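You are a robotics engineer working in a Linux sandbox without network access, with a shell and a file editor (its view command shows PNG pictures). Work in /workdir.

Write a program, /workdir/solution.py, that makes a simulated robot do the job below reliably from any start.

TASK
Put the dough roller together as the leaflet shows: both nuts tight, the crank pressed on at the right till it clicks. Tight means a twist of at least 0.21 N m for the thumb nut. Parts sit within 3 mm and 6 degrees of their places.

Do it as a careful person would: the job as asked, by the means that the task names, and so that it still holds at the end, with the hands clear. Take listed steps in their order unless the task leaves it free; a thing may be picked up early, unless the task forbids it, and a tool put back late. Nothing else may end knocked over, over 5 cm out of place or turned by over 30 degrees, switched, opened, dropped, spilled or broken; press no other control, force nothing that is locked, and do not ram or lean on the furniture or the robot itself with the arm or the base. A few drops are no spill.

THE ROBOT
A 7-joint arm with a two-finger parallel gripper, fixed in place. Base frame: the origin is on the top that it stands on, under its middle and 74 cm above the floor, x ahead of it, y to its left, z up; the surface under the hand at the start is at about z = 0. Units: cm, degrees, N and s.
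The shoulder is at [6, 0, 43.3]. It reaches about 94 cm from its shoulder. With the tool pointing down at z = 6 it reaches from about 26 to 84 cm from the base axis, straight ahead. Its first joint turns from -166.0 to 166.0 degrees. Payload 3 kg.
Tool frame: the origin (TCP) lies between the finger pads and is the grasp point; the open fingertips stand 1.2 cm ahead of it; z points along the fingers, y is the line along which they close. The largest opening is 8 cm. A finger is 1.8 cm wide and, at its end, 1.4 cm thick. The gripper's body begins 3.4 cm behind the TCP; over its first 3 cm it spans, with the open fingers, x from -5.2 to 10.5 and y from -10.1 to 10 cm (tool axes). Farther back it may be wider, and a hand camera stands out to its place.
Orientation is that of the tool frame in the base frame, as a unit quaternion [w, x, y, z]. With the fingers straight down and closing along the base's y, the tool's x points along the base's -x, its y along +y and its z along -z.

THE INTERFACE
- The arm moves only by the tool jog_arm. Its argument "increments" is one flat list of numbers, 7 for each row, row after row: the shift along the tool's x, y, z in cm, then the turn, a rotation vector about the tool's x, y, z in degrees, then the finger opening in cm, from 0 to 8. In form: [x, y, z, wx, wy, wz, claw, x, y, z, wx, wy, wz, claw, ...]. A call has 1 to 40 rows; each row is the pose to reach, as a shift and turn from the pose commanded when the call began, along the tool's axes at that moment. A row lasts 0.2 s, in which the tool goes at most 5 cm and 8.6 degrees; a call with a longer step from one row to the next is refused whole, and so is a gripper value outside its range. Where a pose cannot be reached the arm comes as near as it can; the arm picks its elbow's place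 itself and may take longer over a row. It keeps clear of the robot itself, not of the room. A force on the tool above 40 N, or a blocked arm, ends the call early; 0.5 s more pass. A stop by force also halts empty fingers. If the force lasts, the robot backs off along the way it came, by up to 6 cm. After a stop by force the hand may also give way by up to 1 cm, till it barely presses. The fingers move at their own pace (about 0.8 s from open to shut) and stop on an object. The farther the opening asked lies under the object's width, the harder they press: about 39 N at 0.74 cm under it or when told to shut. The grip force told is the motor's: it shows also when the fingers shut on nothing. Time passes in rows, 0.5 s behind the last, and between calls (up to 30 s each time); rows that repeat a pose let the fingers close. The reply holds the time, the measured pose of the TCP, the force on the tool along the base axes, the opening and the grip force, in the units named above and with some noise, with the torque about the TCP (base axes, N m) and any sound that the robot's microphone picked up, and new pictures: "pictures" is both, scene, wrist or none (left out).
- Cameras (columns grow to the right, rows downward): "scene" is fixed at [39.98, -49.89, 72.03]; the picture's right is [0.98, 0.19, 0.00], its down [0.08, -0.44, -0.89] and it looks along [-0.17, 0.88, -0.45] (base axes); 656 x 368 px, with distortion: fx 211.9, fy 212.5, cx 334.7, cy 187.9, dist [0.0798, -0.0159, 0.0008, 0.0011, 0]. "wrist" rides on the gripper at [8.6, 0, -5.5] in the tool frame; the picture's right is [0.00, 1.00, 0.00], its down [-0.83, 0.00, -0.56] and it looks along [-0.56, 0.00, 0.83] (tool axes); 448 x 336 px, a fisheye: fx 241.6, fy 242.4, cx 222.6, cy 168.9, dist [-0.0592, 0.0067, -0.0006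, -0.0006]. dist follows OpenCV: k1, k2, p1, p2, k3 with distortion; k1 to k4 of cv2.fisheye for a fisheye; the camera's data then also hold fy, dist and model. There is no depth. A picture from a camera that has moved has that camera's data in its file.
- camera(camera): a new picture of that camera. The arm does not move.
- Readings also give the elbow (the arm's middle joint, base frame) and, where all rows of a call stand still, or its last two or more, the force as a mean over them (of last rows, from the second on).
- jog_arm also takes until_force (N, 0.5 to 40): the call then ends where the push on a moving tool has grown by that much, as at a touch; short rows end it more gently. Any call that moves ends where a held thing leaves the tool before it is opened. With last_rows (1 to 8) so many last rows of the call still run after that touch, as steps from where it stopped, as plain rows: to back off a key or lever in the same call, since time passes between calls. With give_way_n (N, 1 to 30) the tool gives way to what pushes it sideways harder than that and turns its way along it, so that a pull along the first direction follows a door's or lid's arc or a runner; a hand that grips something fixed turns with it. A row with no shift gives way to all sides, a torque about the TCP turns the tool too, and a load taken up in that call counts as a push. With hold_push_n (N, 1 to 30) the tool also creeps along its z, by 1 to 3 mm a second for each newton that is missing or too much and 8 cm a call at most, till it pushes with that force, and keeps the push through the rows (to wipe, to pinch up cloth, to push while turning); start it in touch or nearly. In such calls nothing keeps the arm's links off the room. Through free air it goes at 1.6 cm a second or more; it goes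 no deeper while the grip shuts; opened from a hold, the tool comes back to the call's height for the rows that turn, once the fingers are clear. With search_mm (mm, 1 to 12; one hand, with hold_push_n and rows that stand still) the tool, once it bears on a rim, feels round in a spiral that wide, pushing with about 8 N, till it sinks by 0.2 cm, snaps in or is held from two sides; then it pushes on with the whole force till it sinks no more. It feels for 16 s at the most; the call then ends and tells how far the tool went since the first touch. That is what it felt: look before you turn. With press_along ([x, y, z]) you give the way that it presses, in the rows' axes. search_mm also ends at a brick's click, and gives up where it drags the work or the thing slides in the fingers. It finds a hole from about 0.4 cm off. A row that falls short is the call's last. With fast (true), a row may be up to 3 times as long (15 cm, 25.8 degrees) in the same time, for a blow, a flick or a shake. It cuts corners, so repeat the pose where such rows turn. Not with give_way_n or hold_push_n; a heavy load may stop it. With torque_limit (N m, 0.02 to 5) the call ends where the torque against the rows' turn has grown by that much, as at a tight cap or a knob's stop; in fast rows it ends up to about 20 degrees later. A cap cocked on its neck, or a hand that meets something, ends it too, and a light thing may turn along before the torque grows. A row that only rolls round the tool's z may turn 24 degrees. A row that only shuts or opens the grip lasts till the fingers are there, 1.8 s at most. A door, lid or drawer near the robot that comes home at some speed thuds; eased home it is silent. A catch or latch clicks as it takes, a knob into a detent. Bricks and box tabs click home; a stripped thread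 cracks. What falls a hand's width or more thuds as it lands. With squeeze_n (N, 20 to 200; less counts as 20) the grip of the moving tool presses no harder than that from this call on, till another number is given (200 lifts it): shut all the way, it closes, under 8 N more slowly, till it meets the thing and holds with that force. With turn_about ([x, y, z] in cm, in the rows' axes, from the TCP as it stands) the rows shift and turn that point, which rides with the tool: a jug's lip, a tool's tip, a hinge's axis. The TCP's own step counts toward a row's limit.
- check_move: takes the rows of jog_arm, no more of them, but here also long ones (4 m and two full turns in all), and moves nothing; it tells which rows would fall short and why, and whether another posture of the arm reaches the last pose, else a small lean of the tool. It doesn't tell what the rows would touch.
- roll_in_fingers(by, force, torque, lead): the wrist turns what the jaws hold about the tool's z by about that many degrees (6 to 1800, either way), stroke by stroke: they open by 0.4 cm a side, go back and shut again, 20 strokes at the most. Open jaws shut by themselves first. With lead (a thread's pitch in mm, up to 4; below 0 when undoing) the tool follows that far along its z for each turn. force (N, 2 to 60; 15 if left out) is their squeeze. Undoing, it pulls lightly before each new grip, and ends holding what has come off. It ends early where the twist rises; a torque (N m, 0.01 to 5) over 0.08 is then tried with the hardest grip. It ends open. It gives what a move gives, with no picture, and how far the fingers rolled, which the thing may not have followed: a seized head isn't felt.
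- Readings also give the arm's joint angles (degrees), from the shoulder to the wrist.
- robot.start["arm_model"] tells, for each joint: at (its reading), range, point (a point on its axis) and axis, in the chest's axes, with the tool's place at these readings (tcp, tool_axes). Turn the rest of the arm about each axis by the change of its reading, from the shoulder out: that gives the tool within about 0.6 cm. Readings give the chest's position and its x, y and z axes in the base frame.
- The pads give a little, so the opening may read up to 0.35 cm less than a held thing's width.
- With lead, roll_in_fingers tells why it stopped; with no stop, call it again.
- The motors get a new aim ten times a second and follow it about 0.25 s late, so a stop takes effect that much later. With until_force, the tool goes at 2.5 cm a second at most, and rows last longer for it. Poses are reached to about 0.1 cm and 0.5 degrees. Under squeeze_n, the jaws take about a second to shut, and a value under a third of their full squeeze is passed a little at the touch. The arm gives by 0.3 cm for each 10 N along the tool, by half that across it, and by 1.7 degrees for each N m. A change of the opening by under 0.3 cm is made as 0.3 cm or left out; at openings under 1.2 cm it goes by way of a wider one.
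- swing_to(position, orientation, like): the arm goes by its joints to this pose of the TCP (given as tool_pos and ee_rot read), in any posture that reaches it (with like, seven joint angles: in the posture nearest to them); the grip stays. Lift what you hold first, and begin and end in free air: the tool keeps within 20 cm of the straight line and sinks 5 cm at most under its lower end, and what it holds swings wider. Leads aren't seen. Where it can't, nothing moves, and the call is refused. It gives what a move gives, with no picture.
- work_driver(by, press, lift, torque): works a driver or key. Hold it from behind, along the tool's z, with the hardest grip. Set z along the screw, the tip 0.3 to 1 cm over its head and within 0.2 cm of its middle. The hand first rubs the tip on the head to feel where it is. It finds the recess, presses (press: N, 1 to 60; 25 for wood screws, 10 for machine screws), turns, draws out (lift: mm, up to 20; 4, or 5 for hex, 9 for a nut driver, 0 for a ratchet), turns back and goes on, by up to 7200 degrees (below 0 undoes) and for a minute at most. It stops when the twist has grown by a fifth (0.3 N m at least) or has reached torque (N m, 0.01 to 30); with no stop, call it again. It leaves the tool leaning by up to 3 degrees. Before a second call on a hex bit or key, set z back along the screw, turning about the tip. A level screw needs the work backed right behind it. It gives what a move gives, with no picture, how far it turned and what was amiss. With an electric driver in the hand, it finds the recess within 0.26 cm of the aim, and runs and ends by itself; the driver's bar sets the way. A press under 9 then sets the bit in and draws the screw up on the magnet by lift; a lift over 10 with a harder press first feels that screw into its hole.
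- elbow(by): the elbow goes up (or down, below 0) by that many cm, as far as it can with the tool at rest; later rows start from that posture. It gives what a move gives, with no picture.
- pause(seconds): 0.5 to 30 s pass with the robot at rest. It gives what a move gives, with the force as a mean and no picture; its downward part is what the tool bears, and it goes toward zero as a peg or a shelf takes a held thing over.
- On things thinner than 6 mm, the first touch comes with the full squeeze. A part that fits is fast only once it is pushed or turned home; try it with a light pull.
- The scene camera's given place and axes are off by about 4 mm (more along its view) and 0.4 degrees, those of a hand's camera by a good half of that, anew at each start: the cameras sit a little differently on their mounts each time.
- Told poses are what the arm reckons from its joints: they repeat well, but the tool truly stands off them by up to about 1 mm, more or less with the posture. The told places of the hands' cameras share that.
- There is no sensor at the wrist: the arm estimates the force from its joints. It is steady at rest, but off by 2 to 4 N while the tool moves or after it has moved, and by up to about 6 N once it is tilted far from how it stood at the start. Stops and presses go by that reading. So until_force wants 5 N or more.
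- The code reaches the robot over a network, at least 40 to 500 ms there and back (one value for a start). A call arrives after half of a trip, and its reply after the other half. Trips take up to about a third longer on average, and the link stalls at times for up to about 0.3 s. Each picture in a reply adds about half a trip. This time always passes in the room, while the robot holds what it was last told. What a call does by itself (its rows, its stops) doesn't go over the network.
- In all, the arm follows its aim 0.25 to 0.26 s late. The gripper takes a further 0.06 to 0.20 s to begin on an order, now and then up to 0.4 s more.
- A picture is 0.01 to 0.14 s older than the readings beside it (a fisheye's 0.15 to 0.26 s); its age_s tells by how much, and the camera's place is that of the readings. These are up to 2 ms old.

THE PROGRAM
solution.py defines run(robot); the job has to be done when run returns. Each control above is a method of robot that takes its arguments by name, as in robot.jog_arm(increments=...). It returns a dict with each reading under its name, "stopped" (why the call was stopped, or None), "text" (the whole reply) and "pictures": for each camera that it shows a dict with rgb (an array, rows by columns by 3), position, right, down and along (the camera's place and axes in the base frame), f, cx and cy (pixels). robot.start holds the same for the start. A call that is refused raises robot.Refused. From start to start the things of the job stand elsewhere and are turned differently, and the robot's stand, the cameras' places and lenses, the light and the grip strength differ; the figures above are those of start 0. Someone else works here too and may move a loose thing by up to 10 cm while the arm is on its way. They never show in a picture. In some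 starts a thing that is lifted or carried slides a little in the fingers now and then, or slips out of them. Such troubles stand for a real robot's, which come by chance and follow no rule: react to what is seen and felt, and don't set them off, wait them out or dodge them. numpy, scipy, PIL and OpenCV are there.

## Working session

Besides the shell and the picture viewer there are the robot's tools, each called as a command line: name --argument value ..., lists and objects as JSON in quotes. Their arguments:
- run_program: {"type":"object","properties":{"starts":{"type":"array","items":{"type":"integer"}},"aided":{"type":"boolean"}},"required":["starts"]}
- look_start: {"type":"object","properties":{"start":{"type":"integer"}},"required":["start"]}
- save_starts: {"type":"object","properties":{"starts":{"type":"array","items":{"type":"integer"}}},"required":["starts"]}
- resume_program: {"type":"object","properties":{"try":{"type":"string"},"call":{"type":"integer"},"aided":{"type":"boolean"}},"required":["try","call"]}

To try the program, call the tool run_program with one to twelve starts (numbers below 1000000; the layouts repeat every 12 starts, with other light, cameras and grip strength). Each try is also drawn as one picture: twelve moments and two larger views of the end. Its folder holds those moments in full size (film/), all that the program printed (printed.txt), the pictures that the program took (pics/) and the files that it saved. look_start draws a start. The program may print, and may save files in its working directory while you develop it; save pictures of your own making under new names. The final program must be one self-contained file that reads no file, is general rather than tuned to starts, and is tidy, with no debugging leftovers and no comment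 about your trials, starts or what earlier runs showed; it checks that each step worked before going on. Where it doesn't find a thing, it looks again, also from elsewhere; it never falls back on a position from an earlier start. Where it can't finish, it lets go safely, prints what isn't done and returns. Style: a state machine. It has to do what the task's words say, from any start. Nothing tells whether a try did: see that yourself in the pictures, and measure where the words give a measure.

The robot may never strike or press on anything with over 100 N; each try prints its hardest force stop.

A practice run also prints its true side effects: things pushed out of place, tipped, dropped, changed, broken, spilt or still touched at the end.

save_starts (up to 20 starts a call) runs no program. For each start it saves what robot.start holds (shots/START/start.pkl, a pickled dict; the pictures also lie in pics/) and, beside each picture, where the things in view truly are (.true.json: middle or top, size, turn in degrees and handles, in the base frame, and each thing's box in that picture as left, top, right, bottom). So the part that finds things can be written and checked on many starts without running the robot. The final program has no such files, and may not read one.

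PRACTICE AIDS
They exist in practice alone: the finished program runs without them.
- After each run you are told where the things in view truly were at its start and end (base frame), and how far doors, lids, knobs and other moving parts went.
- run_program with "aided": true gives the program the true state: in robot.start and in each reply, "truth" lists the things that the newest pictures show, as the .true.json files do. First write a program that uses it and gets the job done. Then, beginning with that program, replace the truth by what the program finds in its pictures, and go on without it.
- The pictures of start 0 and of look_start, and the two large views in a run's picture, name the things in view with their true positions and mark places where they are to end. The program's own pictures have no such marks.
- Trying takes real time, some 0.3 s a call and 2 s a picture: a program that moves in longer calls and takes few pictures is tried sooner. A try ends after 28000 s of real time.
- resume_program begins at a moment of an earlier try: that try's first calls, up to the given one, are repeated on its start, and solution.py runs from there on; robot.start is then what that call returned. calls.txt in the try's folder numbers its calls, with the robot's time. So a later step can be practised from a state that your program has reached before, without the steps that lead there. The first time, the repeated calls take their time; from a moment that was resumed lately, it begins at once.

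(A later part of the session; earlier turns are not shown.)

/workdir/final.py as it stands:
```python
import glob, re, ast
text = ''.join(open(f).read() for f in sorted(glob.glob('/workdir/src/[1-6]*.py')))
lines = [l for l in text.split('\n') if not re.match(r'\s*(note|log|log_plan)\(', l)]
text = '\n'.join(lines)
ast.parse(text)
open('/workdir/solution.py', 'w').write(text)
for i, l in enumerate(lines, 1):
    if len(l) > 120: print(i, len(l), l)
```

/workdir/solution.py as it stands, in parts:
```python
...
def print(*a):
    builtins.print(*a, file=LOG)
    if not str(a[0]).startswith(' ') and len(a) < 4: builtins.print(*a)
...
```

```bash
cd /workdir; python final.py && python tmp/unused.py; cat src/10_geometry.py; sed -n 1,75p src/20_models.py; sed -n '/^KIT/,$p' src/20_models.py
```

```text
once []
attrs never loaded set()
undefined set()
"""Puts the dough roller together as its leaflet shows.

The parts are found and measured by fitting their shapes to pictures of the wrist camera. Poses are 4 x 4 matrices
in the base frame; lengths are in cm and angles in degrees. The state machine that does the job is the class Job."""

import copy
import functools
import itertools

import cv2
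import numpy as np
from scipy import ndimage
from scipy.spatial.transform import Rotation

# ---------------------------------------------------------------- geometry

X, Y, Z = np.eye(3)


def unit(v):
    v = np.asarray(v, float)
    return v / (np.linalg.norm(v, axis=-1, keepdims=True) + 1e-12)


def shift(x=0.0, y=0.0, z=0.0):
    T = np.eye(4)
    T[:3, 3] = x, y, z
    return T


def turn(axis, degrees=1.0):
    """The turn about an axis; the axis' length multiplies the angle."""
    T = np.eye(4)
    T[:3, :3] = Rotation.from_rotvec(np.multiply(axis, degrees), degrees=True).as_matrix()
    return T


def frame(x_axis, y_axis, z_axis, origin=(0, 0, 0)):
    T = shift(*origin)
    T[:3, :3] = Rotation.from_matrix(np.array([x_axis, y_axis, z_axis], float).T).as_matrix()
    return T


def inverse(T):
    return np.linalg.inv(T)


def apply(T, points):
    return np.asarray(points, float) @ T[:3, :3].T + T[:3, 3]


def as_step(T):
    """A pose as six numbers: shift in cm and rotation vector in degrees."""
    return np.r_[T[:3, 3], Rotation.from_matrix(T[:3, :3]).as_rotvec(degrees=True)]


def from_step(step):
    return shift(*step[:3]) @ turn(step[3:])


def apart(A, B):
    """Distance and angle between two poses."""
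    step = as_step(inverse(A) @ B)
    return np.linalg.norm(step[:3]), np.linalg.norm(step[3:])


def heading(v):
    return np.degrees(np.arctan2(v[1], v[0]))


def angle_between(u, v):
    return np.degrees(np.arccos(np.clip(np.dot(u, v), -1, 1)))


def steps(low, high, pitch):
    """Evenly spread values from low to high, no farther apart than pitch."""
    return np.linspace(low, high, int(np.ceil((high - low) / pitch - 1e-6)) + 1)


def grid(*axes):
    return np.stack(np.meshgrid(*axes, indexing="ij"), -1).reshape(-1, len(axes))


class Solid:
    """A box, or with axis (0, 1, 2) the cylinder that fills this box."""

    def __init__(self, colour, x, y, z, axis=None, rims=(-1, 1)):
        bounds = np.sort(np.array([(-b, b) if np.isscalar(b) else b for b in (x, y, z)], float))
        self.colour, self.axis, self.rims = colour, axis, rims
        self.centre, self.half = bounds.mean(1), (bounds[:, 1] - bounds[:, 0]) / 2
        if axis is not None:
            self.across = [i for i in range(3) if i != axis]
            self.radius = self.half[self.across[0]]

    def distance(self, points):
        """Signed distance of points from the surface."""
        q = np.abs(points - self.centre) - self.half
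        if self.axis is not None:
            radial = np.linalg.norm((points - self.centre)[..., self.across], axis=-1)
            q = np.stack([radial - self.radius, q[..., self.axis]], -1)
        return np.linalg.norm(np.maximum(q, 0), axis=-1) + np.minimum(q.max(-1), 0)

    def entry(self, origin, rays, grow=0.0):
        """How far along each ray it enters the solid; inf where it misses."""
        o = origin - self.centre
        d = np.where(np.abs(rays) < 1e-9, 1e-9, rays)
        a, b = (-self.half - grow - o) / d, (self.half + grow - o) / d
        near, far = np.minimum(a, b).max(1), np.maximum(a, b).min(1)
        if self.axis is not None:
            o, d = o[self.across], d[:, self.across]
            dd, od = (d * d).sum(1), d @ o
            square = od * od - dd * (o @ o - (self.radius + grow) ** 2)
            root = np.sqrt(np.maximum(square, 0))
            near = np.maximum(near, (-od - root) / dd)
            far = np.where(square > 0, np.minimum(far, (root - od) / dd), -np.inf)
        return np.where((near < far) & (near > 0), near, np.inf)

    def skin(self, pitch):
        """Points spread over the surface, and their normals."""
        points, normals = [], []
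        if self.axis is None:
            for i, side in itertools.product(range(3), (-1, 1)):
                points.append(grid(*[[side * h] if j == i else steps(-h, h, pitch)
                                     for j, h in enumerate(self.half)]))
                normals.append(np.tile(side * np.eye(3)[i], (len(points[-1]), 1)))
        else:
            along, length = np.eye(3)[self.axis], self.half[self.axis]
            ring = circle(self.axis, self.radius, pitch)[0]
            for h in steps(-length, length, pitch):
                points.append(ring + h * along)
                normals.append(ring / self.radius)
            for side, r in itertools.product((-1, 1), steps(0, self.radius, pitch)[:-1]):
                points.append(circle(self.axis, r, pitch)[0] + side * length * along)
                normals.append(np.tile(side * along, (len(points[-1]), 1)))
        return np.vstack(points) + self.centre, np.vstack(normals)


def rod(colour, axis, radius, span, at=(0.0, 0.0), rims=(-1, 1)):
    """A cylinder along an axis; at is its place along the other two."""
    bounds = [(c - radius, c + radius) for c in at]
    bounds.insert(axis, span)
    return Solid(colour, *bounds, axis=axis, rims=rims)


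def circle(axis, radius, pitch):
    """Points and tangents of a circle about a coordinate axis."""
    count = max(8, int(np.ceil(2 * np.pi * radius / pitch))) if radius else 1
    angle = (np.arange(count)[:, None] + 0.5) * 2 * np.pi / count
    u, v = np.eye(3)[(axis + 1) % 3], np.eye(3)[(axis + 2) % 3]
    return radius * (np.cos(angle) * u + np.sin(angle) * v), np.cos(angle) * v - np.sin(angle) * u


class Shape:
    """A union of solids. Bores are rods that only show as rims in its faces."""

    def __init__(self, solids, bores=(), pitch=0.25, edges=True):
        self.solids, self.bores, self.pitch = list(solids), list(bores), pitch
        self.low = np.min([s.centre - s.half for s in self.solids], 0)
        self.high = np.max([s.centre + s.half for s in self.solids], 0)
        self.centre = (self.low + self.high) / 2
        self.radius = np.linalg.norm(self.high - self.centre)
        if edges:
            self.edges, self.tangents = self._creases()

    def distance(self, points):
        return np.min([s.distance(points) for s in self.solids], 0)

    def skin(self, pitch):
        """Points of the outer surface, their normals and colours."""
        parts = [s.skin(pitch) for s in self.solids]
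        points, normals = (np.vstack(a) for a in zip(*parts))
        colours = np.concatenate([[s.colour] * len(p) for s, (p, _) in zip(self.solids, parts)])
        outer = self.distance(points + 0.02 * normals) > 0.01
        return points[outer], normals[outer], colours[outer]

    def _creases(self):
        found = []
        for solid in self.solids:
            for points, tangents, u, v in self._edges_of(solid):
                probes = [points + 0.01 * (a * u + b * v) for a in (-1, 1) for b in (-1, 1)]
                crease = sum(self.distance(p) < 0 for p in probes) % 2 == 1
                found.append(np.c_[points, tangents][crease])
        for bore in self.bores:
            found += [np.c_[p, t] for p, t, _, _ in self._edges_of(bore, self.pitch * 0.7)]
        found = np.vstack(found + [np.zeros((0, 6))])
        return found[:, :3], found[:, 3:]

    def _edges_of(self, solid, pitch=None):
        axes, pitch = np.eye(3), pitch or self.pitch
        if solid.axis is not None:
            ring, tangents = circle(solid.axis, solid.radius, pitch)
            for side in solid.rims:
                end = solid.centre + side * solid.half * axes[solid.axis]
                yield ring + end, tangents, unit(ring), axes[solid.axis]
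            return
        for i, a, b in itertools.product(range(3), (-1, 1), (-1, 1)):
            u, v = axes[(i + 1) % 3], axes[(i + 2) % 3]
            corner = solid.centre + solid.half * (a * u + b * v)
            points = corner + self._stations(solid.half[i], pitch)[:, None] * axes[i]
            yield points, np.tile(axes[i], (len(points), 1)), u, v

    @staticmethod
    def _stations(half, pitch):
        marks = steps(-half, half, pitch)
        return (marks[1:] + marks[:-1]) / 2

    def outline(self, eye):
        """Points and tangents of the creases and of the round sides as seen from eye."""
        points, tangents = [self.edges], [self.tangents]
        for s in self.solids:
            if s.axis is None:
                continue
            along = np.eye(3)[s.axis]
            toward = (eye - s.centre) * (1 - along)
            cosine = s.radius / np.linalg.norm(toward)
            if cosine > 0.9:
                continue
            line = s.centre + self._stations(s.half[s.axis], self.pitch)[:, None] * along
            sideways = np.sqrt(1 - cosine ** 2) * np.cross(along, unit(toward))
            for side in (-1, 1):
                points.append(line + s.radius * (cosine * unit(toward) + side * sideways))
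                tangents.append(np.tile(along, (len(line), 1)))
        return np.vstack(points), np.vstack(tangents)


def cast(bodies, origin, rays, grow=0.0):
    """Distance to the first of the (shape, pose) bodies along unit rays, and the colour there."""
    reach, colour = np.full(len(rays), np.inf), np.zeros(len(rays), int)
    for shape, T in bodies:
        centre = apply(T, shape.centre) - origin
        close = np.flatnonzero(centre @ centre - (rays @ centre) ** 2 < (shape.radius + abs(grow)) ** 2)
        if not len(close):
            continue
        o, d = apply(inverse(T), origin), rays[close] @ T[:3, :3]
        for solid in shape.solids:
            t = solid.entry(o, d, grow)
            nearer = t < reach[close]
            reach[close[nearer]], colour[close[nearer]] = t[nearer], solid.colour
    return reach, colour


# ---------------------------------------------------------------- the hand and the kit

WOOD, BLUE, RED, DARK, WHITE, STEEL, BROWN = range(7)
PALETTE = np.array([(190, 170, 122), (55, 85, 150), (200, 65, 60), (55, 55, 55),
                    (225, 225, 220), (170, 170, 170), (135, 85, 58)], float)
SHINY = np.isin(np.arange(len(PALETTE)), (WHITE, STEEL))
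OPPONENT = np.array([(1 / 3, 1 / 3, 1 / 3), (-0.6, -0.6, 1.2), (1.0, -1.0, 0.0)], np.float32)
TONE = np.log(PALETTE + 30) @ OPPONENT.T

OPEN = 8.0
PAD_HALF, PAD_THICKNESS, PAD_TIP = 0.9, 1.45, 1.2
DOWN = frame(-X, Y, -Z)
CAMERA = frame(Y, (-0.827, 0, -0.562), (-0.562, 0, 0.827), (8.6, 0, -5.5))


@functools.lru_cache(64)
def hand_shape(opening, camera=False):
    """Fingers, body and camera in the tool frame."""
    solids = [Solid(WHITE, 2.1, 10.1, (-6.0, -3.5)), Solid(WHITE, 2.7, 10.4, (-15.0, -6.0)),
              Solid(DARK, (-5.3, -2.4), 1.8, (-8.4, -4.6)), rod(WHITE, 2, 4.6, (-17.0, -10.3))]
    if camera:
        solids += [Solid(DARK, (7.0, 10.9), 1.5, (-8.5, -4.9)), Solid(DARK, (2.5, 7.2), 0.8, (-10.2, -6.9))]
    for side in (-1, 1):
        for colour, width, inner, outer, span in ((DARK, PAD_HALF, 0.0, PAD_THICKNESS, (-0.8, PAD_TIP)),
                                                  (WHITE, 1.0, 0.9, 2.1, (-2.0, -0.8)),
                                                  (WHITE, 1.05, 1.2, 2.7, (-3.6, -1.8))):
            solids.append(Solid(colour, width, (side * (opening / 2 + inner), side * (opening / 2 + outer)), span))
    return Shape(solids, edges=False)


STAND_SHAPE = Shape([Solid(DARK, (-5.0, 14.6), (-13.5, 21.8), (6.2, 10.2)),
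                     rod(WHITE, 2, 8.0, (10.0, 36.0), (6.0, 0.0))], pitch=0.8)

POST_X, POST_Y, POST_TOP, SHORT_POST_TOP, PLATE_TOP, SOCKET_Y = 8.1, 1.9, 13.0, 10.0, 1.4, 4.7
BLOCK_HEIGHT, TOP_HEIGHT, BAR_HEIGHT, NUT_HEIGHT, AXLE_HEIGHT = 3.7, 1.6, 0.8, 1.6, 3.0
SHAFT_END = 11.1
THREAD_LENGTH, THREAD_PITCH_MM, TIGHT = 0.75, 1.25, 0.21


def base_shape():
    solids = [Solid(STEEL, 9.43, 7.43, (PLATE_TOP - 0.1, PLATE_TOP))]  # its sides only mirror the table
    rim = (PLATE_TOP, PLATE_TOP + 1.0)
    for a in (-1, 1):
        solids += [rod(STEEL, 2, 0.39, (PLATE_TOP, SHORT_POST_TOP), (a * POST_X, -POST_Y), rims=(1,)),
                   rod(STEEL, 2, 0.39, (PLATE_TOP, 12.85), (a * POST_X, POST_Y), rims=(1,))]
        y = a * SOCKET_Y
        for b in (-1, 1):
            solids += [Solid(DARK, 3.47, (y + b * 1.61, y + b * 1.97), rim),
                       Solid(DARK, (b * 3.11, b * 3.47), (y - 1.97, y + 1.97), rim)]
    return Shape(solids, pitch=0.4)


def leaflet_shape():
    return Shape([Solid(WHITE, 21.0, (0.0, 32.0), (-0.3, 0.0))], pitch=0.8)


def post_holes(height):
    return [rod(DARK, 2, 0.48, (0, height), (0, a * POST_Y)) for a in (-1, 1)]


def roller_shape(colour, right_end):
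    return Shape([rod(colour, 0, 1.75, 6.63), rod(STEEL, 0, 0.59, (-8.92, right_end - 0.18)),
                  rod(STEEL, 0, 0.42, (-9.1, right_end)), rod(STEEL, 0, 0.85, 7.05, rims=())],
                 [rod(STEEL, 0, 1.0, 6.63)])


BASE_SHAPE = base_shape()
BLOCK_SHAPE = Shape([Solid(BLUE, 0.9, 0.72, (0, 2.4))]
                    + [Solid(BLUE, 0.9, (a * 0.67, a * 2.9), (0, BLOCK_HEIGHT)) for a in (-1, 1)],
                    post_holes(BLOCK_HEIGHT), 0.2)
TOP_SHAPE = Shape([Solid(DARK, 0.9, 2.9, (0, TOP_HEIGHT))], post_holes(TOP_HEIGHT), 0.2)
BAR_SHAPE = Shape([Solid(STEEL, 9.5, 1.1, (0, BAR_HEIGHT))],
                  [rod(DARK, 2, 0.49, (0, BAR_HEIGHT), (a * POST_X, 0)) for a in (-1, 1)])
KIT = {BASE: 1, LEAFLET: 1, BLOCK: 4, NUT: 2, TOP: 2, SHELF: 2, PLAIN: 1, DRIVE: 1, BAR: 1, CRANK: 1, REST: 1}


class Step:
    """A part's place in the frame of the base, the way out of it, and how long that way is guided.

    falls is how far the part safely slides home by itself, and slack how high over its place it may seem."""

    def __init__(self, name, kind, place, guided, falls=0.0, slack=0.3, way=Z):
        self.name, self.kind, self.place, self.way = name, kind, shift(*place), way
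        self.guided, self.falls, self.slack = guided, falls, slack
        self.part, self.done, self.repeats = None, False, 0


def leaflet_steps():
    def pair(name, kind, z, y=0.0, slack=0.3):
        falls = np.clip(SHORT_POST_TOP - 0.4 - z, 0, 5.5)
        return [Step(f"{side} {name}", kind, (x, y, z), POST_TOP - z, falls, slack)
                for side, x in (("right", POST_X), ("left", -POST_X))]

    upper = PLATE_TOP + BLOCK_HEIGHT
    top = upper + BLOCK_HEIGHT
    bar = top + TOP_HEIGHT
    return [*pair("lower bearing block", BLOCK, PLATE_TOP),
            Step("plain roller", PLAIN, (0, 0, PLATE_TOP + AXLE_HEIGHT), 1.6, 1.3),
            Step("rear shelf", SHELF, (0, SOCKET_Y, PLATE_TOP), 1.0, 0.8),
            Step("front shelf", SHELF, (0, -SOCKET_Y, PLATE_TOP), 1.0, 0.8),
            *pair("upper bearing block", BLOCK, upper),
            Step("drive roller", DRIVE, (0, 0, upper + AXLE_HEIGHT), 1.6, 1.3),
            *pair("top block", TOP, top),
            Step("tie bar", BAR, (0, POST_Y, bar), POST_TOP - bar, slack=0.13),
            *pair("thumb nut", NUT, bar + BAR_HEIGHT + THREAD_LENGTH, POST_Y, 0.55),
            Step("crank", CRANK, (SHAFT_END - 1.4, 0, upper + AXLE_HEIGHT), 1.4, way=X)]


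class Thing:
    def __init__(self, kind, pose):
        self.kind, self.pose, self.seated = kind, pose, False
        self.failed_grips, self.examined = [], False

    @property
    def body(self):
        return self.kind.shape, self.pose

    @property
    def middle(self):
        return apply(self.pose, self.kind.shape.centre)


def machine(things, base):
    """The base with the parts on it as one kind of thing."""
    solids = []
    for thing in things:
        for solid in thing.kind.shape.solids:
            solids.append(copy.copy(solid))
            solids[-1].centre = apply(inverse(base) @ thing.pose, solid.centre)
    whole = Kind("machine", Shape(solids, pitch=0.4))
    whole.rests, whole.telltale = BASE.rests, BASE.telltale
    return whole
```

```bash
cd /workdir && grep -n "#" solution.py | grep -v "# ----" | cut -c1-150; grep -n -i "start [0-9]\|trial\|earlier\|truth\|pickle\|open(\|debug\|TODO\|sleep" solution.py; grep -n "print(" solution.py; python - <<'E'
import re
s=open('/workdir/solution.py').read()
print(len(re.findall(r'\n\n\n\n',s)), [i for i,l in enumerate(s.split('\n'),1) if l.rstrip()!=l])
E
```

```text
282:    solids = [Solid(STEEL, 9.43, 7.43, (PLATE_TOP - 0.1, PLATE_TOP))]  # its sides only mirror the table
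415:LEAFLET.skin = Solid(WHITE, 22.5, (0.6, 32.0), (-0.3, 0.8)).skin(1.0)[0]  # it is only roughly located
416:BASE.skin = np.vstack([BASE.skin, grid((-POST_X, POST_X), (-POST_Y,), (SHORT_POST_TOP + 0.25,))])  # the rounded tips
489:EDGE_TRUST = 0.3  # the points along one edge share most of their error
584:        self.bloom = 0.45 * (behind - ahead) / (behind + ahead + 1) / scale  # light bleeds into the darker side
1051:FAULTS = Trouble, ValueError, IndexError  # the last two come from pictures that show nothing to fit
1172:HANDY, RUN_UP, STROKE = 83.5, 1.0, 4.0  # for raking: near enough to the shoulder, the way to the part, the way with it
1489:        yaws = range(0, 360, 30) if abs(axis[2]) > 0.5 else (heading(axis), heading(-axis))  # across, it would roll
1644:# How far a fit may stray from what is expected (cm and degrees), and the steps that are searched beyond that.
1650:# Outlooks over the table: bearing from the base, distance from the robot, height and tilt of the tool.
1653:# Outlooks round a point: shifts away from the robot and to its left, height, tilt and roll of the tool.
2151:        if thing.kind is CRANK:  # it swings round by its weight
2245:                return self.withdraw  # it may have slid home
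637:    trials = grid(*[steps(-span, span, pitch) for span, pitch in spans.values()])
638:    score = np.zeros(len(trials))
647:                moved = edges.motion(pivot)[:, index] @ trials.T
651:    step[index] = trials[score.argmax()]
939:            trial = (Rotation.from_rotvec(rng.normal(0, spread / shape.radius, middles.shape)) * turns,
941:            new = score(*trial)
944:                turns[better], middles[better], scores[better] = trial[0][better], trial[1][better], new[better]
1685:            print(f"Trouble in '{state.__name__}': {trouble}")
1904:                    print(f"The {step.name} has left its place.")
2260:            print(f"Trouble in laying down: {trouble}")
2267:            print(f"Trouble in letting go: {trouble}")
2268:        print("Not done:", ", ".join(s.name for s in self.steps if not s.done) or "nothing")
2280:        print("The dough roller is put together: both nuts are tight and the crank has clicked on.")
0 []
```

run_program --starts '[106,107,108,109,110,111,112,113,114,115,116,117]'

```text
start 106: the program ran to its end; ended at 1101 s after 380 calls; force stops 0; side effects: none; picture: runs/055_start106/film.png
truly, at the start (base frame, cm): roller base middle [40.9, -32.6, 6.5], turned -45.0 degrees; bearing block middle [22.4, -30.2, 1.9], turned -63.0 degrees; bearing block middle [18.1, -21.6, 1.9], turned -44.0 degrees; bearing block middle [50.8, -53.1, 1.9], turned -40.0 degrees; bearing block middle [54.7, -55.2, 1.9], turned -55.0 degrees; plain roller middle [23.5, -12.1, 2.3], turned 30.0 degrees; drive roller middle [31.1, -8.8, 2.3], turned -150.0 degrees; dough shelf middle [20.6, -40.3, 3.1], turned -36.0 degrees; top block middle [56.0, -37.1, 0.8], turned -42.0 degrees; dough shelf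 middle [34.5, -50.3, 3.1], turned -76.0 degrees; top block middle [51.1, -45.7, 0.8], turned -43.0 degrees; tie bar middle [69.2, -45.0, 0.4], turned -57.0 degrees; thumb nut middle [64.3, -51.2, 0.8], turned -40.0 degrees; thumb nut middle [59.3, -64.4, 0.8], turned -84.0 degrees; roller crank middle [47.1, -63.3, 1.1], turned 54.0 degrees; roller leaflet middle [61.6, -13.8, 13.3], turned -43.0 degrees
truly, at the end (base frame, cm): roller base middle [40.9, -32.6, 6.5], turned -45.0 degrees; bearing block middle [35.1, -26.9, 3.2], turned 135.0 degrees; bearing block middle [46.6, -38.3, 3.2], turned -45.0 degrees; bearing block middle [35.1, -26.9, 6.9], turned 135.0 degrees; bearing block middle [46.6, -38.4, 6.9], turned 135.0 degrees; plain roller middle [41.0, -32.6, 4.4], turned 45.0 degrees; drive roller middle [41.6, -33.3, 8.1], turned -135.0 degrees; dough shelf middle [37.6, -35.9, 4.5], turned 135.0 degrees; top block middle [46.6, -38.4, 9.6], turned 135.0 degrees; dough shelf middle [44.1, -29.3, 4.5], turned -45.0 degrees; top block middle [35.2, -26.9, 9.6], turned -47.0 degrees; tie bar middle [42.3, -31.3, 10.8], turned -45.0 degrees; thumb nut middle [47.9, -37.0, 12.0], turned -74.0 degrees; thumb nut middle [36.5, -25.5, 12.0], turned -62.0 degrees; roller crank middle [49.8, -41.1, 5.3], turned 45.0 degrees; roller leaflet middle [61.6, -13.8, 13.3], turned -43.0 degrees
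The dough roller is put together: both nuts are tight and the crank has clicked on.

start 107: the program ran to its end; ended at 1210 s after 430 calls; force stops 0; side effects: none; picture: runs/055_start107/film.png
truly, at the start (base frame, cm): roller base middle [51.8, 2.2, 6.5], turned 9.0 degrees; bearing block middle [38.3, -3.7, 1.9], turned 4.0 degrees; bearing block middle [32.4, -7.4, 1.9], turned -28.0 degrees; bearing block middle [68.1, -0.1, 1.9], turned 13.0 degrees; bearing block middle [74.7, -0.4, 1.9], turned 32.0 degrees; plain roller middle [28.4, 7.3, 2.3], turned 93.0 degrees; drive roller middle [29.0, 15.6, 2.3], turned -87.0 degrees; dough shelf middle [43.7, -13.8, 3.1], turned -29.0 degrees; top block middle [70.8, 8.5, 0.8], turned -25.0 degrees; dough shelf middle [69.7, -11.5, 3.1], turned -5.0 degrees; top block middle [81.3, -1.0, 0.8], turned 33.0 degrees; tie bar middle [85.1, 17.7, 0.4], turned -15.0 degrees; thumb nut middle [82.4, 8.1, 0.8], turned 35.0 degrees; thumb nut middle [88.8, -2.0, 0.8], turned -25.0 degrees; roller crank middle [85.2, -11.5, 1.1], turned 97.0 degrees
truly, at the end (base frame, cm): roller base middle [51.8, 2.2, 6.5], turned 9.0 degrees; bearing block middle [43.8, 0.9, 6.9], turned 8.0 degrees; bearing block middle [59.9, 3.4, 6.9], turned 9.0 degrees; bearing block middle [43.7, 1.0, 3.2], turned 8.0 degrees; plain roller middle [51.8, 2.3, 4.4], turned 99.0 degrees; drive roller middle [52.7, 2.3, 8.1], turned -81.0 degrees; dough shelf middle [52.5, -2.4, 4.5], turned 8.0 degrees; top block middle [59.9, 3.4, 9.6], turned -171.0 degrees; dough shelf middle [51.1, 6.9, 4.5], turned 9.0 degrees; top block middle [43.7, 1.0, 9.6], turned 8.0 degrees; tie bar middle [51.6, 4.1, 10.8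], turned -171.0 degrees; thumb nut middle [59.5, 5.3, 12.0], turned -4.0 degrees; thumb nut middle [43.5, 2.9, 12.0], turned -7.0 degrees; roller crank middle [63.9, 4.1, 5.3], turned 99.0 degrees; roller leaflet middle [49.9, 32.2, 13.3], turned 2.0 degrees; roller rest middle [28.2, 11.5, 0.8], turned 3.0 degrees
Trouble in 'carry': the held thing left the tool; the commanded pose is now the measured one
The dough roller is put together: both nuts are tight and the crank has clicked on.

start 108: the program ran to its end; ended at 1201 s after 435 calls; force stops 0; side effects: none; picture: runs/055_start108/film.png
truly, at the start (base frame, cm): roller base middle [47.9, 14.9, 6.5], turned -3.0 degrees; bearing block middle [27.1, 5.9, 1.9], turned 10.0 degrees; bearing block middle [19.7, -0.2, 1.9], turned 22.0 degrees; bearing block middle [60.8, 7.8, 1.9], turned 12.0 degrees; bearing block middle [67.8, 9.7, 1.9], turned -18.0 degrees; plain roller middle [22.0, 17.3, 2.3], turned 72.0 degrees; drive roller middle [25.5, 24.8, 2.3], turned -108.0 degrees; dough shelf middle [40.0, -6.1, 3.1], turned 0.0 degrees; top block middle [62.3, 16.7, 0.8], turned -10.0 degrees; dough shelf middle [55.9, -2.5, 3.1], turned -13.0 degrees; top block middle [69.0, 17.3, 0.8], turned -22.0 degrees; tie bar middle [72.3, 25.9, 0.4], turned 18.0 degrees; thumb nut middle [83.2, 11.9, 0.8], turned -1.0 degrees; thumb nut middle [76.5, 12.7, 0.8], turned 16.0 degrees; roller crank middle [73.0, -4.5, 1.1], turned 115.0 degrees; roller leaflet middle [43.2, 43.5, 13.3], turned 4.0 degrees
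truly, at the end (base frame, cm): roller base middle [47.9, 14.9, 6.5], turned -3.0 degrees; bearing block middle [56.0, 14.6, 6.9], turned -3.0 degrees; bearing block middle [39.8, 15.4, 6.9], turned -3.0 degrees; bearing block middle [39.8, 15.4, 3.2], turned -3.0 degrees; bearing block middle [55.9, 14.6, 3.2], turned 177.0 degrees; plain roller middle [47.8, 14.9, 4.4], turned 87.0 degrees; drive roller middle [48.8, 15.0, 8.1], turned -93.0 degrees; dough shelf middle [48.1, 19.7, 4.5], turned -3.0 degrees; top block middle [39.8, 15.4, 9.6], turned -3.0 degrees; dough shelf middle [47.7, 10.3, 4.5], turned -3.0 degrees; top block middle [56.0, 14.6, 9.6], turned -2.0 degrees; tie bar middle [48.1, 16.8, 10.8], turned 177.0 degrees; thumb nut middle [39.9, 17.2, 12.0], turned -141.0 degrees; thumb nut middle [56.1, 16.4, 12.0], turned -97.0 degrees; roller crank middle [60.2, 14.6, 5.3], turned 87.0 degrees; roller leaflet middle [43.2, 43.5, 13.3], turned 4.0 degrees
Trouble in 'approach': the top block is not where it was
The dough roller is put together: both nuts are tight and the crank has clicked on.

start 109: the program ran to its end; ended at 1363 s after 498 calls; force stops 0; side effects: none; picture: runs/055_start109/film.png
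truly, at the start (base frame, cm): roller base middle [40.4, -38.3, 6.5], turned -49.0 degrees; bearing block middle [20.3, -31.1, 1.9], turned -24.0 degrees; bearing block middle [20.6, -22.6, 1.9], turned -79.0 degrees; bearing block middle [50.4, -51.6, 1.9], turned -34.0 degrees; bearing block middle [43.1, -63.7, 1.9], turned -52.0 degrees; plain roller middle [29.8, -18.7, 2.3], turned 50.0 degrees; drive roller middle [35.8, -13.0, 2.3], turned -130.0 degrees; dough shelf middle [24.7, -46.2, 3.1], turned -40.0 degrees; top block middle [60.6, -39.3, 0.8], turned -49.0 degrees; dough shelf middle [34.7, -57.3, 3.1], turned -47.0 degrees; top block middle [52.3, -60.3, 0.8], turned -54.0 degrees; tie bar middle [70.5, -51.2, 0.4], turned -43.0 degrees; thumb nut middle [59.4, -61.2, 0.8], turned -74.0 degrees; thumb nut middle [69.9, -43.3, 0.8], turned -41.0 degrees; roller crank middle [49.7, -70.2, 1.1], turned 29.0 degrees; roller rest middle [32.4, -15.6, 0.8], turned -40.0 degrees
truly, at the end (base frame, cm): roller base middle [40.4, -38.3, 6.5], turned -49.0 degrees; bearing block middle [35.1, -32.1, 3.2], turned -50.0 degrees; bearing block middle [35.2, -32.2, 6.9], turned 131.0 degrees; bearing block middle [45.7, -44.5, 3.2], turned -49.0 degrees; bearing block middle [45.8, -44.5, 6.9], turned 131.0 degrees; plain roller middle [40.5, -38.3, 4.4], turned 41.0 degrees; drive roller middle [41.1, -39.1, 8.1], turned -139.0 degrees; dough shelf middle [36.9, -41.4, 4.5], turned 131.0 degrees; top block middle [45.7, -44.5, 9.6], turned -49.0 degrees; dough shelf middle [44.0, -35.3, 4.5], turned -50.0 degrees; top block middle [35.1, -32.2, 9.6], turned 131.0 degrees; tie bar middle [41.8, -37.2, 10.8], turned -49.0 degrees; thumb nut middle [36.6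, -30.9, 12.0], turned 8.0 degrees; thumb nut middle [47.1, -43.2, 12.0], turned -18.0 degrees; roller crank middle [48.3, -47.8, 5.3], turned -140.0 degrees; roller rest middle [32.4, -15.5, 0.8], turned -40.0 degrees
Trouble in 'carry': the held thing left the tool; the commanded pose is now the measured one
Trouble in 'carry': the held thing left the tool; the commanded pose is now the measured one
The dough roller is put together: both nuts are tight and the crank has clicked on.

start 110: the program ran to its end; ended at 860 s after 418 calls; force stops 0; side effects: none; picture: runs/055_start110/film.png
truly, at the start (base frame, cm): roller base middle [41.3, -34.6, 6.5], turned -65.0 degrees; bearing block middle [27.8, -27.4, 1.9], turned -32.0 degrees; bearing block middle [19.9, -21.4, 1.9], turned -74.0 degrees; bearing block middle [48.1, -53.5, 1.9], turned -17.0 degrees; bearing block middle [55.4, -57.8, 1.9], turned -48.0 degrees; plain roller middle [24.7, -11.1, 2.3], turned 31.0 degrees; drive roller middle [32.3, -7.7, 2.3], turned -149.0 degrees; dough shelf middle [18.8, -41.7, 3.1], turned -50.0 degrees; top block middle [59.4, -41.2, 0.8], turned -76.0 degrees; dough shelf middle [38.2, -55.8, 3.1], turned -59.0 degrees; top block middle [56.2, -48.6, 0.8], turned -60.0 degrees; tie bar middle [71.4, -49.9, 0.4], turned -49.0 degrees; thumb nut middle [62.8, -61.3, 0.8], turned -37.0 degrees; thumb nut middle [63.7, -53.8, 0.8], turned -71.0 degrees; roller crank middle [46.3, -66.6, 1.1], turned 45.0 degrees
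truly, at the end (base frame, cm): roller base middle [41.3, -34.6, 6.5], turned -65.0 degrees; bearing block middle [44.7, -42.0, 3.2], turned -66.0 degrees; bearing block middle [38.0, -27.2, 3.2], turned -66.0 degrees; bearing block middle [38.0, -27.2, 6.9], turned -66.0 degrees; bearing block middle [44.7, -42.0, 6.9], turned -66.0 degrees; plain roller middle [41.3, -34.6, 4.4], turned 24.0 degrees; drive roller middle [41.8, -35.6, 8.1], turned 25.0 degrees; dough shelf middle [45.6, -32.7, 4.5], turned -66.0 degrees; top block middle [44.7, -42.0, 9.6], turned -66.0 degrees; dough shelf middle [37.1, -36.6, 4.5], turned 115.0 degrees; top block middle [32.6, -16.5, 1.1], turned 69.0 degrees; tie bar middle [71.4, -49.9, 0.4], turned -49.0 degrees; thumb nut middle [62.8, -61.3, 0.8], turned -37.0 degrees; thumb nut middle [63.7, -53.8, 0.8], turned -71.0 degrees; roller crank middle [46.3, -66.6, 1.1], turned 45.0 degrees; roller rest middle [28.2, -9.0, 0.8], turned -59.0 degrees
Trouble in 'carry': the held thing left the tool; the commanded pose is now the measured one
Trouble in 'insert': the left top block does not go in
Trouble in 'insert': the left top block does not go in
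Trouble in 'carry': there is no place for the top block
Trouble in 'carry': there is no place for the top block
Trouble in 'carry': there is no place for the top block
Trouble in 'carry': there is no place for the top block
Trouble in 'carry': there is no place for the top block
Trouble in 'carry': there is no place for the top block
Trouble in 'carry': there is no place for the top block
Trouble in laying down: there is no place for the top block
Not done: left top block, tie bar, right thumb nut, left thumb nut, crank

start 111: the program ran to its end; ended at 1149 s after 419 calls; force stops 0; side effects: none; picture: runs/055_start111/film.png
truly, at the start (base frame, cm): roller base middle [40.9, -34.1, 6.5], turned -22.0 degrees; bearing block middle [23.7, -28.2, 1.9], turned -35.0 degrees; bearing block middle [16.0, -27.5, 1.9], turned -16.0 degrees; bearing block middle [48.8, -49.5, 1.9], turned -31.0 degrees; bearing block middle [49.4, -56.2, 1.9], turned -40.0 degrees; plain roller middle [21.5, -13.0, 2.3], turned 38.0 degrees; drive roller middle [28.5, -8.8, 2.3], turned -142.0 degrees; dough shelf middle [20.8, -43.2, 3.1], turned -49.0 degrees; top block middle [58.4, -40.2, 0.8], turned -65.0 degrees; dough shelf middle [37.5, -57.9, 3.1], turned -34.0 degrees; top block middle [56.8, -50.6, 0.8], turned -42.0 degrees; tie bar middle [73.9, -46.3, 0.4], turned -44.0 degrees; thumb nut middle [65.4, -51.6, 0.8], turned -60.0 degrees; thumb nut middle [62.6, -60.7, 0.8], turned -79.0 degrees; roller crank middle [54.2, -65.9, 1.1], turned 52.0 degrees; roller rest middle [24.7, -10.5, 0.8], turned -52.0 degrees
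truly, at the end (base frame, cm): roller base middle [40.9, -34.1, 6.5], turned -22.0 degrees; bearing block middle [48.5, -37.2, 6.9], turned -22.0 degrees; bearing block middle [33.4, -31.1, 6.9], turned -22.0 degrees; bearing block middle [33.4, -31.1, 3.2], turned -21.0 degrees; bearing block middle [48.5, -37.1, 3.2], turned -22.0 degrees; plain roller middle [41.0, -34.1, 4.4], turned 68.0 degrees; drive roller middle [41.8, -34.5, 8.1], turned -112.0 degrees; dough shelf middle [39.2, -38.5, 4.5], turned 158.0 degrees; top block middle [48.4, -37.2, 9.6], turned -22.0 degrees; dough shelf middle [42.7, -29.8, 4.5], turned -22.0 degrees; top block middle [33.4, -31.1, 9.6], turned -22.0 degrees; tie bar middle [41.6, -32.4, 10.8], turned 158.0 degrees; thumb nut middle [49.1, -35.4, 12.0], turned 109.0 degrees; thumb nut middle [34.1, -29.3, 12.0], turned -63.0 degrees; roller crank middle [52.4, -38.7, 5.3], turned -114.0 degrees; roller leaflet middle [60.5, -13.0, 13.3], turned -49.0 degrees
The dough roller is put together: both nuts are tight and the crank has clicked on.

start 112: the program ran to its end; ended at 1190 s after 408 calls; force stops 0; side effects: none; picture: runs/055_start112/film.png
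truly, at the start (base frame, cm): roller base middle [42.6, -35.9, 6.5], turned -60.0 degrees; bearing block middle [30.3, -27.2, 1.9], turned -63.0 degrees; bearing block middle [17.1, -32.1, 1.9], turned -33.0 degrees; bearing block middle [44.3, -57.5, 1.9], turned -26.0 degrees; bearing block middle [49.0, -50.5, 1.9], turned -62.0 degrees; plain roller middle [26.2, -11.0, 2.3], turned 52.0 degrees; drive roller middle [32.0, -5.1, 2.3], turned -128.0 degrees; dough shelf middle [22.9, -44.5, 3.1], turned -45.0 degrees; top block middle [59.4, -45.4, 0.8], turned -74.0 degrees; dough shelf middle [34.8, -53.2, 3.1], turned -47.0 degrees; top block middle [61.9, -56.4, 0.8], turned -49.0 degrees; tie bar middle [63.6, -35.4, 0.4], turned -43.0 degrees; thumb nut middle [57.3, -64.6, 0.8], turned -39.0 degrees; thumb nut middle [66.9, -47.8, 0.8], turned -41.0 degrees; roller crank middle [48.3, -67.4, 1.1], turned 48.0 degrees; roller leaflet middle [61.4, -10.0, 13.3], turned -43.0 degrees
truly, at the end (base frame, cm): roller base middle [42.6, -35.9, 6.5], turned -60.0 degrees; bearing block middle [46.7, -42.8, 3.2], turned -60.0 degrees; bearing block middle [38.6, -28.9, 3.2], turned 120.0 degrees; bearing block middle [46.7, -43.0, 6.9], turned 120.0 degrees; bearing block middle [38.5, -28.9, 6.9], turned -60.0 degrees; plain roller middle [42.6, -35.8, 4.4], turned 30.0 degrees; drive roller middle [43.1, -36.7, 8.1], turned -150.0 degrees; dough shelf middle [46.7, -33.5, 4.5], turned -60.0 degrees; top block middle [46.7, -42.9, 9.6], turned -60.0 degrees; dough shelf middle [38.6, -38.3, 4.5], turned 121.0 degrees; top block middle [38.6, -28.9, 9.6], turned -60.0 degrees; tie bar middle [44.2, -35.0, 10.8], turned 120.0 degrees; thumb nut middle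 [40.2, -27.9, 12.0], turned 7.0 degrees; thumb nut middle [48.3, -41.9, 12.0], turned -33.0 degrees; roller crank middle [49.0, -46.4, 5.3], turned 30.0 degrees; roller leaflet middle [61.4, -10.0, 13.3], turned -43.0 degrees
The dough roller is put together: both nuts are tight and the crank has clicked on.

start 113: the program ran to its end; ended at 1244 s after 440 calls; force stops 0; side effects: none; picture: runs/055_start113/film.png
truly, at the start (base frame, cm): roller base middle [52.8, 3.6, 6.5], turned 28.0 degrees; bearing block middle [36.2, -4.3, 1.9], turned -22.0 degrees; bearing block middle [29.8, -6.9, 1.9], turned 28.0 degrees; bearing block middle [70.9, -1.9, 1.9], turned -14.0 degrees; bearing block middle [77.9, -0.2, 1.9], turned 14.0 degrees; plain roller middle [24.1, 6.2, 2.3], turned 80.0 degrees; drive roller middle [26.5, 14.1, 2.3], turned -100.0 degrees; dough shelf middle [42.3, -14.1, 3.1], turned -6.0 degrees; top block middle [73.3, 6.9, 0.8], turned 8.0 degrees; dough shelf middle [65.6, -16.1, 3.1], turned 2.0 degrees; top block middle [78.4, 7.7, 0.8], turned 13.0 degrees; tie bar middle [77.5, 13.9, 0.4], turned 3.0 degrees; thumb nut middle [90.1, 0.8, 0.8], turned -6.0 degrees; thumb nut middle [84.3, -4.9, 0.8], turned 3.0 degrees; roller crank middle [85.4, -13.4, 1.1], turned 102.0 degrees; roller leaflet middle [59.8, 33.9, 13.3], turned 7.0 degrees
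truly, at the end (base frame, cm): roller base middle [52.8, 3.6, 6.5], turned 28.0 degrees; bearing block middle [60.0, 7.5, 6.9], turned -152.0 degrees; bearing block middle [45.6, -0.2, 6.9], turned 28.0 degrees; bearing block middle [45.6, -0.2, 3.2], turned 28.0 degrees; plain roller middle [52.9, 3.7, 4.4], turned 118.0 degrees; drive roller middle [53.6, 4.1, 8.1], turned -62.0 degrees; dough shelf middle [55.0, -0.5, 4.5], turned -152.0 degrees; top block middle [59.9, 7.4, 9.6], turned 28.0 degrees; dough shelf middle [50.6, 7.8, 4.5], turned -151.0 degrees; top block middle [45.6, -0.2, 9.6], turned 28.0 degrees; tie bar middle [51.9, 5.3, 10.8], turned 28.0 degrees; thumb nut middle [44.7, 1.5, 12.0], turned 30.0 degrees; thumb nut middle [59.0, 9.1, 12.0], turned -44.0 degrees; roller crank middle [63.5, 9.6, 5.3], turned 119.0 degrees; roller leaflet middle [59.8, 33.9, 13.3], turned 7.0 degrees; roller rest middle [24.8, 10.3, 0.8], turned -10.0 degrees
Trouble in 'approach': the dough shelf is not where it was
The dough roller is put together: both nuts are tight and the crank has clicked on.

start 114: the program ran to its end; ended at 1103 s after 374 calls; force stops 0; side effects: none; picture: runs/055_start114/film.png
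truly, at the start (base frame, cm): roller base middle [41.7, -32.7, 6.5], turned -44.0 degrees; bearing block middle [24.9, -26.9, 1.9], turned -42.0 degrees; bearing block middle [16.6, -20.4, 1.9], turned -48.0 degrees; bearing block middle [43.5, -50.0, 1.9], turned -37.0 degrees; bearing block middle [52.6, -53.3, 1.9], turned -65.0 degrees; plain roller middle [25.3, -11.2, 2.3], turned 33.0 degrees; drive roller middle [32.7, -7.6, 2.3], turned -147.0 degrees; dough shelf middle [20.2, -37.2, 3.1], turned -27.0 degrees; top block middle [49.3, -44.8, 0.8], turned -63.0 degrees; dough shelf middle [31.0, -48.7, 3.1], turned -50.0 degrees; top block middle [59.0, -53.7, 0.8], turned -56.0 degrees; tie bar middle [65.2, -46.0, 0.4], turned -45.0 degrees; thumb nut middle [51.8, -66.5, 0.8], turned -42.0 degrees; thumb nut middle [54.9, -62.2, 0.8], turned -32.0 degrees; roller crank middle [43.7, -60.2, 1.1], turned 84.0 degrees; roller leaflet middle [69.3, -22.9, 13.3], turned -33.0 degrees
truly, at the end (base frame, cm): roller base middle [41.7, -32.6, 6.5], turned -44.0 degrees; bearing block middle [35.9, -27.0, 6.9], turned -44.0 degrees; bearing block middle [47.5, -38.4, 3.2], turned -44.0 degrees; bearing block middle [47.6, -38.3, 6.9], turned -44.0 degrees; bearing block middle [35.9, -27.0, 3.2], turned -44.0 degrees; plain roller middle [41.8, -32.7, 4.4], turned 46.0 degrees; drive roller middle [42.4, -33.2, 8.1], turned -134.0 degrees; dough shelf middle [44.9, -29.3, 4.5], turned -44.0 degrees; top block middle [35.9, -26.9, 9.6], turned -44.0 degrees; dough shelf middle [38.4, -36.0, 4.5], turned 136.0 degrees; top block middle [47.5, -38.4, 9.6], turned 136.0 degrees; tie bar middle [43.0, -31.3, 10.8], turned 136.0 degrees; thumb nut middle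 [37.2, -25.6, 12.0], turned 12.0 degrees; thumb nut middle [48.8, -36.9, 12.0], turned -35.0 degrees; roller crank middle [50.7, -41.0, 5.3], turned 46.0 degrees; roller rest middle [28.8, -9.0, 0.8], turned -57.0 degrees
The dough roller is put together: both nuts are tight and the crank has clicked on.

start 115: the program ran to its end; ended at 1207 s after 427 calls; force stops 0; side effects: none; picture: runs/055_start115/film.png
truly, at the start (base frame, cm): roller base middle [41.2, -33.9, 6.5], turned -44.0 degrees; bearing block middle [25.8, -27.8, 1.9], turned -26.0 degrees; bearing block middle [21.4, -22.5, 1.9], turned -24.0 degrees; bearing block middle [48.5, -55.5, 1.9], turned -22.0 degrees; bearing block middle [50.3, -45.4, 1.9], turned -53.0 degrees; plain roller middle [24.2, -12.4, 2.3], turned 61.0 degrees; drive roller middle [29.0, -5.7, 2.3], turned -119.0 degrees; dough shelf middle [19.6, -37.1, 3.1], turned -51.0 degrees; top block middle [53.7, -48.5, 0.8], turned -49.0 degrees; dough shelf middle [35.8, -48.6, 3.1], turned -34.0 degrees; top block middle [56.1, -39.2, 0.8], turned -55.0 degrees; tie bar middle [69.0, -46.5, 0.4], turned -48.0 degrees; thumb nut middle [57.8, -60.9, 0.8], turned -24.0 degrees; thumb nut middle [58.8, -54.0, 0.8], turned -18.0 degrees; roller crank middle [49.6, -64.7, 1.1], turned 44.0 degrees
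truly, at the end (base frame, cm): roller base middle [41.2, -33.9, 6.5], turned -44.0 degrees; bearing block middle [47.1, -39.6, 3.2], turned -44.0 degrees; bearing block middle [35.4, -28.4, 3.2], turned -44.0 degrees; bearing block middle [47.1, -39.6, 6.9], turned 136.0 degrees; bearing block middle [35.4, -28.4, 6.9], turned -44.0 degrees; plain roller middle [41.3, -34.0, 4.4], turned 47.0 degrees; drive roller middle [42.0, -34.6, 8.1], turned -134.0 degrees; dough shelf middle [38.0, -37.3, 4.5], turned 137.0 degrees; top block middle [47.0, -39.5, 9.6], turned 136.0 degrees; dough shelf middle [44.5, -30.6, 4.5], turned 136.0 degrees; top block middle [35.4, -28.4, 9.6], turned -44.0 degrees; tie bar middle [42.6, -32.6, 10.8], turned 136.0 degrees; thumb nut middle [36.7, -26.9, 12.0], turned 52.0 degrees; thumb nut middle [48.4, -38.2, 12.0], turned 155.0 degrees; roller crank middle [51.5, -41.0, 10.0], turned 46.0 degrees; roller leaflet middle [65.0, -19.5, 13.3], turned -36.0 degrees
Trouble in 'approach': the thumb nut is not where it was
The dough roller is put together: both nuts are tight and the crank has clicked on.

start 116: the program ran to its end; ended at 1401 s after 447 calls; force stops 0; side effects: none; picture: runs/055_start116/film.png
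truly, at the start (base frame, cm): roller base middle [40.9, -36.3, 6.5], turned -41.0 degrees; bearing block middle [29.3, -24.7, 1.9], turned -16.0 degrees; bearing block middle [16.3, -26.7, 1.9], turned -57.0 degrees; bearing block middle [49.2, -53.2, 1.9], turned -42.0 degrees; bearing block middle [45.1, -64.1, 1.9], turned -47.0 degrees; plain roller middle [22.5, -10.9, 2.3], turned 18.0 degrees; drive roller middle [30.6, -9.3, 2.3], turned -162.0 degrees; dough shelf middle [19.9, -42.8, 3.1], turned -44.0 degrees; top block middle [56.9, -31.6, 0.8], turned -31.0 degrees; dough shelf middle [37.8, -55.0, 3.1], turned -26.0 degrees; top block middle [56.7, -40.9, 0.8], turned -74.0 degrees; tie bar middle [72.7, -44.2, 0.4], turned -42.0 degrees; thumb nut middle [62.3, -62.3, 0.8], turned -36.0 degrees; thumb nut middle [56.8, -53.1, 0.8], turned -7.0 degrees; roller crank middle [49.2, -70.3, 1.1], turned 42.0 degrees; roller leaflet middle [61.0, -11.0, 13.3], turned -48.0 degrees
truly, at the end (base frame, cm): roller base middle [40.9, -36.3, 6.5], turned -41.0 degrees; bearing block middle [34.8, -30.9, 6.9], turned -41.0 degrees; bearing block middle [47.1, -41.6, 3.2], turned -41.0 degrees; bearing block middle [47.1, -41.6, 6.9], turned -41.0 degrees; bearing block middle [34.8, -31.0, 3.2], turned -41.0 degrees; plain roller middle [41.0, -36.3, 4.4], turned 49.0 degrees; drive roller middle [41.7, -36.8, 8.1], turned -131.0 degrees; dough shelf middle [37.8, -39.8, 4.5], turned 139.0 degrees; top block middle [47.0, -41.6, 9.6], turned 138.0 degrees; dough shelf middle [44.0, -32.7, 4.5], turned -41.0 degrees; top block middle [34.8, -31.0, 9.6], turned -41.0 degrees; tie bar middle [42.2, -34.9, 10.8], turned 139.0 degrees; thumb nut middle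 [36.0, -29.5, 12.0], turned -77.0 degrees; thumb nut middle [48.3, -40.1, 12.0], turned 147.0 degrees; roller crank middle [50.3, -44.2, 5.3], turned 50.0 degrees; roller leaflet middle [61.0, -11.0, 13.3], turned -48.0 degrees
Trouble in 'grasp': the fingers did not shut on the thumb nut as they should
The dough roller is put together: both nuts are tight and the crank has clicked on.

start 117: the program ran to its end; ended at 1284 s after 478 calls; force stops 0; side effects: none; picture: runs/055_start117/film.png
truly, at the start (base frame, cm): roller base middle [29.1, 40.9, 6.5], turned 72.0 degrees; bearing block middle [21.2, 25.8, 1.9], turned 70.0 degrees; bearing block middle [24.0, 16.4, 1.9], turned 51.0 degrees; bearing block middle [44.6, 49.3, 1.9], turned 44.0 degrees; bearing block middle [49.8, 54.8, 1.9], turned 64.0 degrees; plain roller middle [8.5, 28.0, 2.3], turned 144.0 degrees; drive roller middle [2.4, 33.6, 2.3], turned -36.0 degrees; dough shelf middle [34.4, 20.6, 3.1], turned 48.0 degrees; top block middle [38.8, 58.8, 0.8], turned 67.0 degrees; dough shelf middle [53.0, 40.8, 3.1], turned 61.0 degrees; top block middle [45.7, 62.6, 0.8], turned 39.0 degrees; tie bar middle [44.3, 71.9, 0.4], turned 51.0 degrees; thumb nut middle [59.4, 64.2, 0.8], turned 31.0 degrees; thumb nut middle [53.1, 59.3, 0.8], turned 49.0 degrees; roller crank middle [63.4, 50.1, 1.1], turned 113.0 degrees; roller leaflet middle [7.5, 60.8, 13.3], turned 46.0 degrees
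truly, at the end (base frame, cm): roller base middle [29.1, 40.9, 6.5], turned 72.0 degrees; bearing block middle [26.7, 33.1, 3.2], turned 72.0 degrees; bearing block middle [26.7, 33.2, 6.9], turned 72.0 degrees; bearing block middle [31.6, 48.6, 6.9], turned 72.0 degrees; plain roller middle [29.1, 40.9, 4.4], turned -18.0 degrees; drive roller middle [29.4, 41.8, 8.1], turned -18.0 degrees; dough shelf middle [33.6, 39.4, 4.5], turned 71.0 degrees; top block middle [31.6, 48.6, 9.6], turned 72.0 degrees; dough shelf middle [24.7, 42.3, 4.5], turned -108.0 degrees; top block middle [26.6, 33.2, 9.6], turned 73.0 degrees; tie bar middle [27.3, 41.5, 10.8], turned -108.0 degrees; thumb nut middle [24.8, 33.8, 12.0], turned 77.0 degrees; thumb nut middle [29.8, 49.2, 12.0], turned 12.0 degrees; roller crank middle [32.9, 52.6, 5.3], turned -21.0 degrees; roller leaflet middle [7.5, 60.8, 13.3], turned 46.0 degrees; roller rest middle [5.2, 30.4, 0.8], turned 54.0 degrees
Trouble in 'carry': the held thing left the tool; the commanded pose is now the measured one
Trouble in 'grasp': the fingers did not shut on the top block as they should
The dough roller is put together: both nuts are tight and the crank has clicked on.
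```

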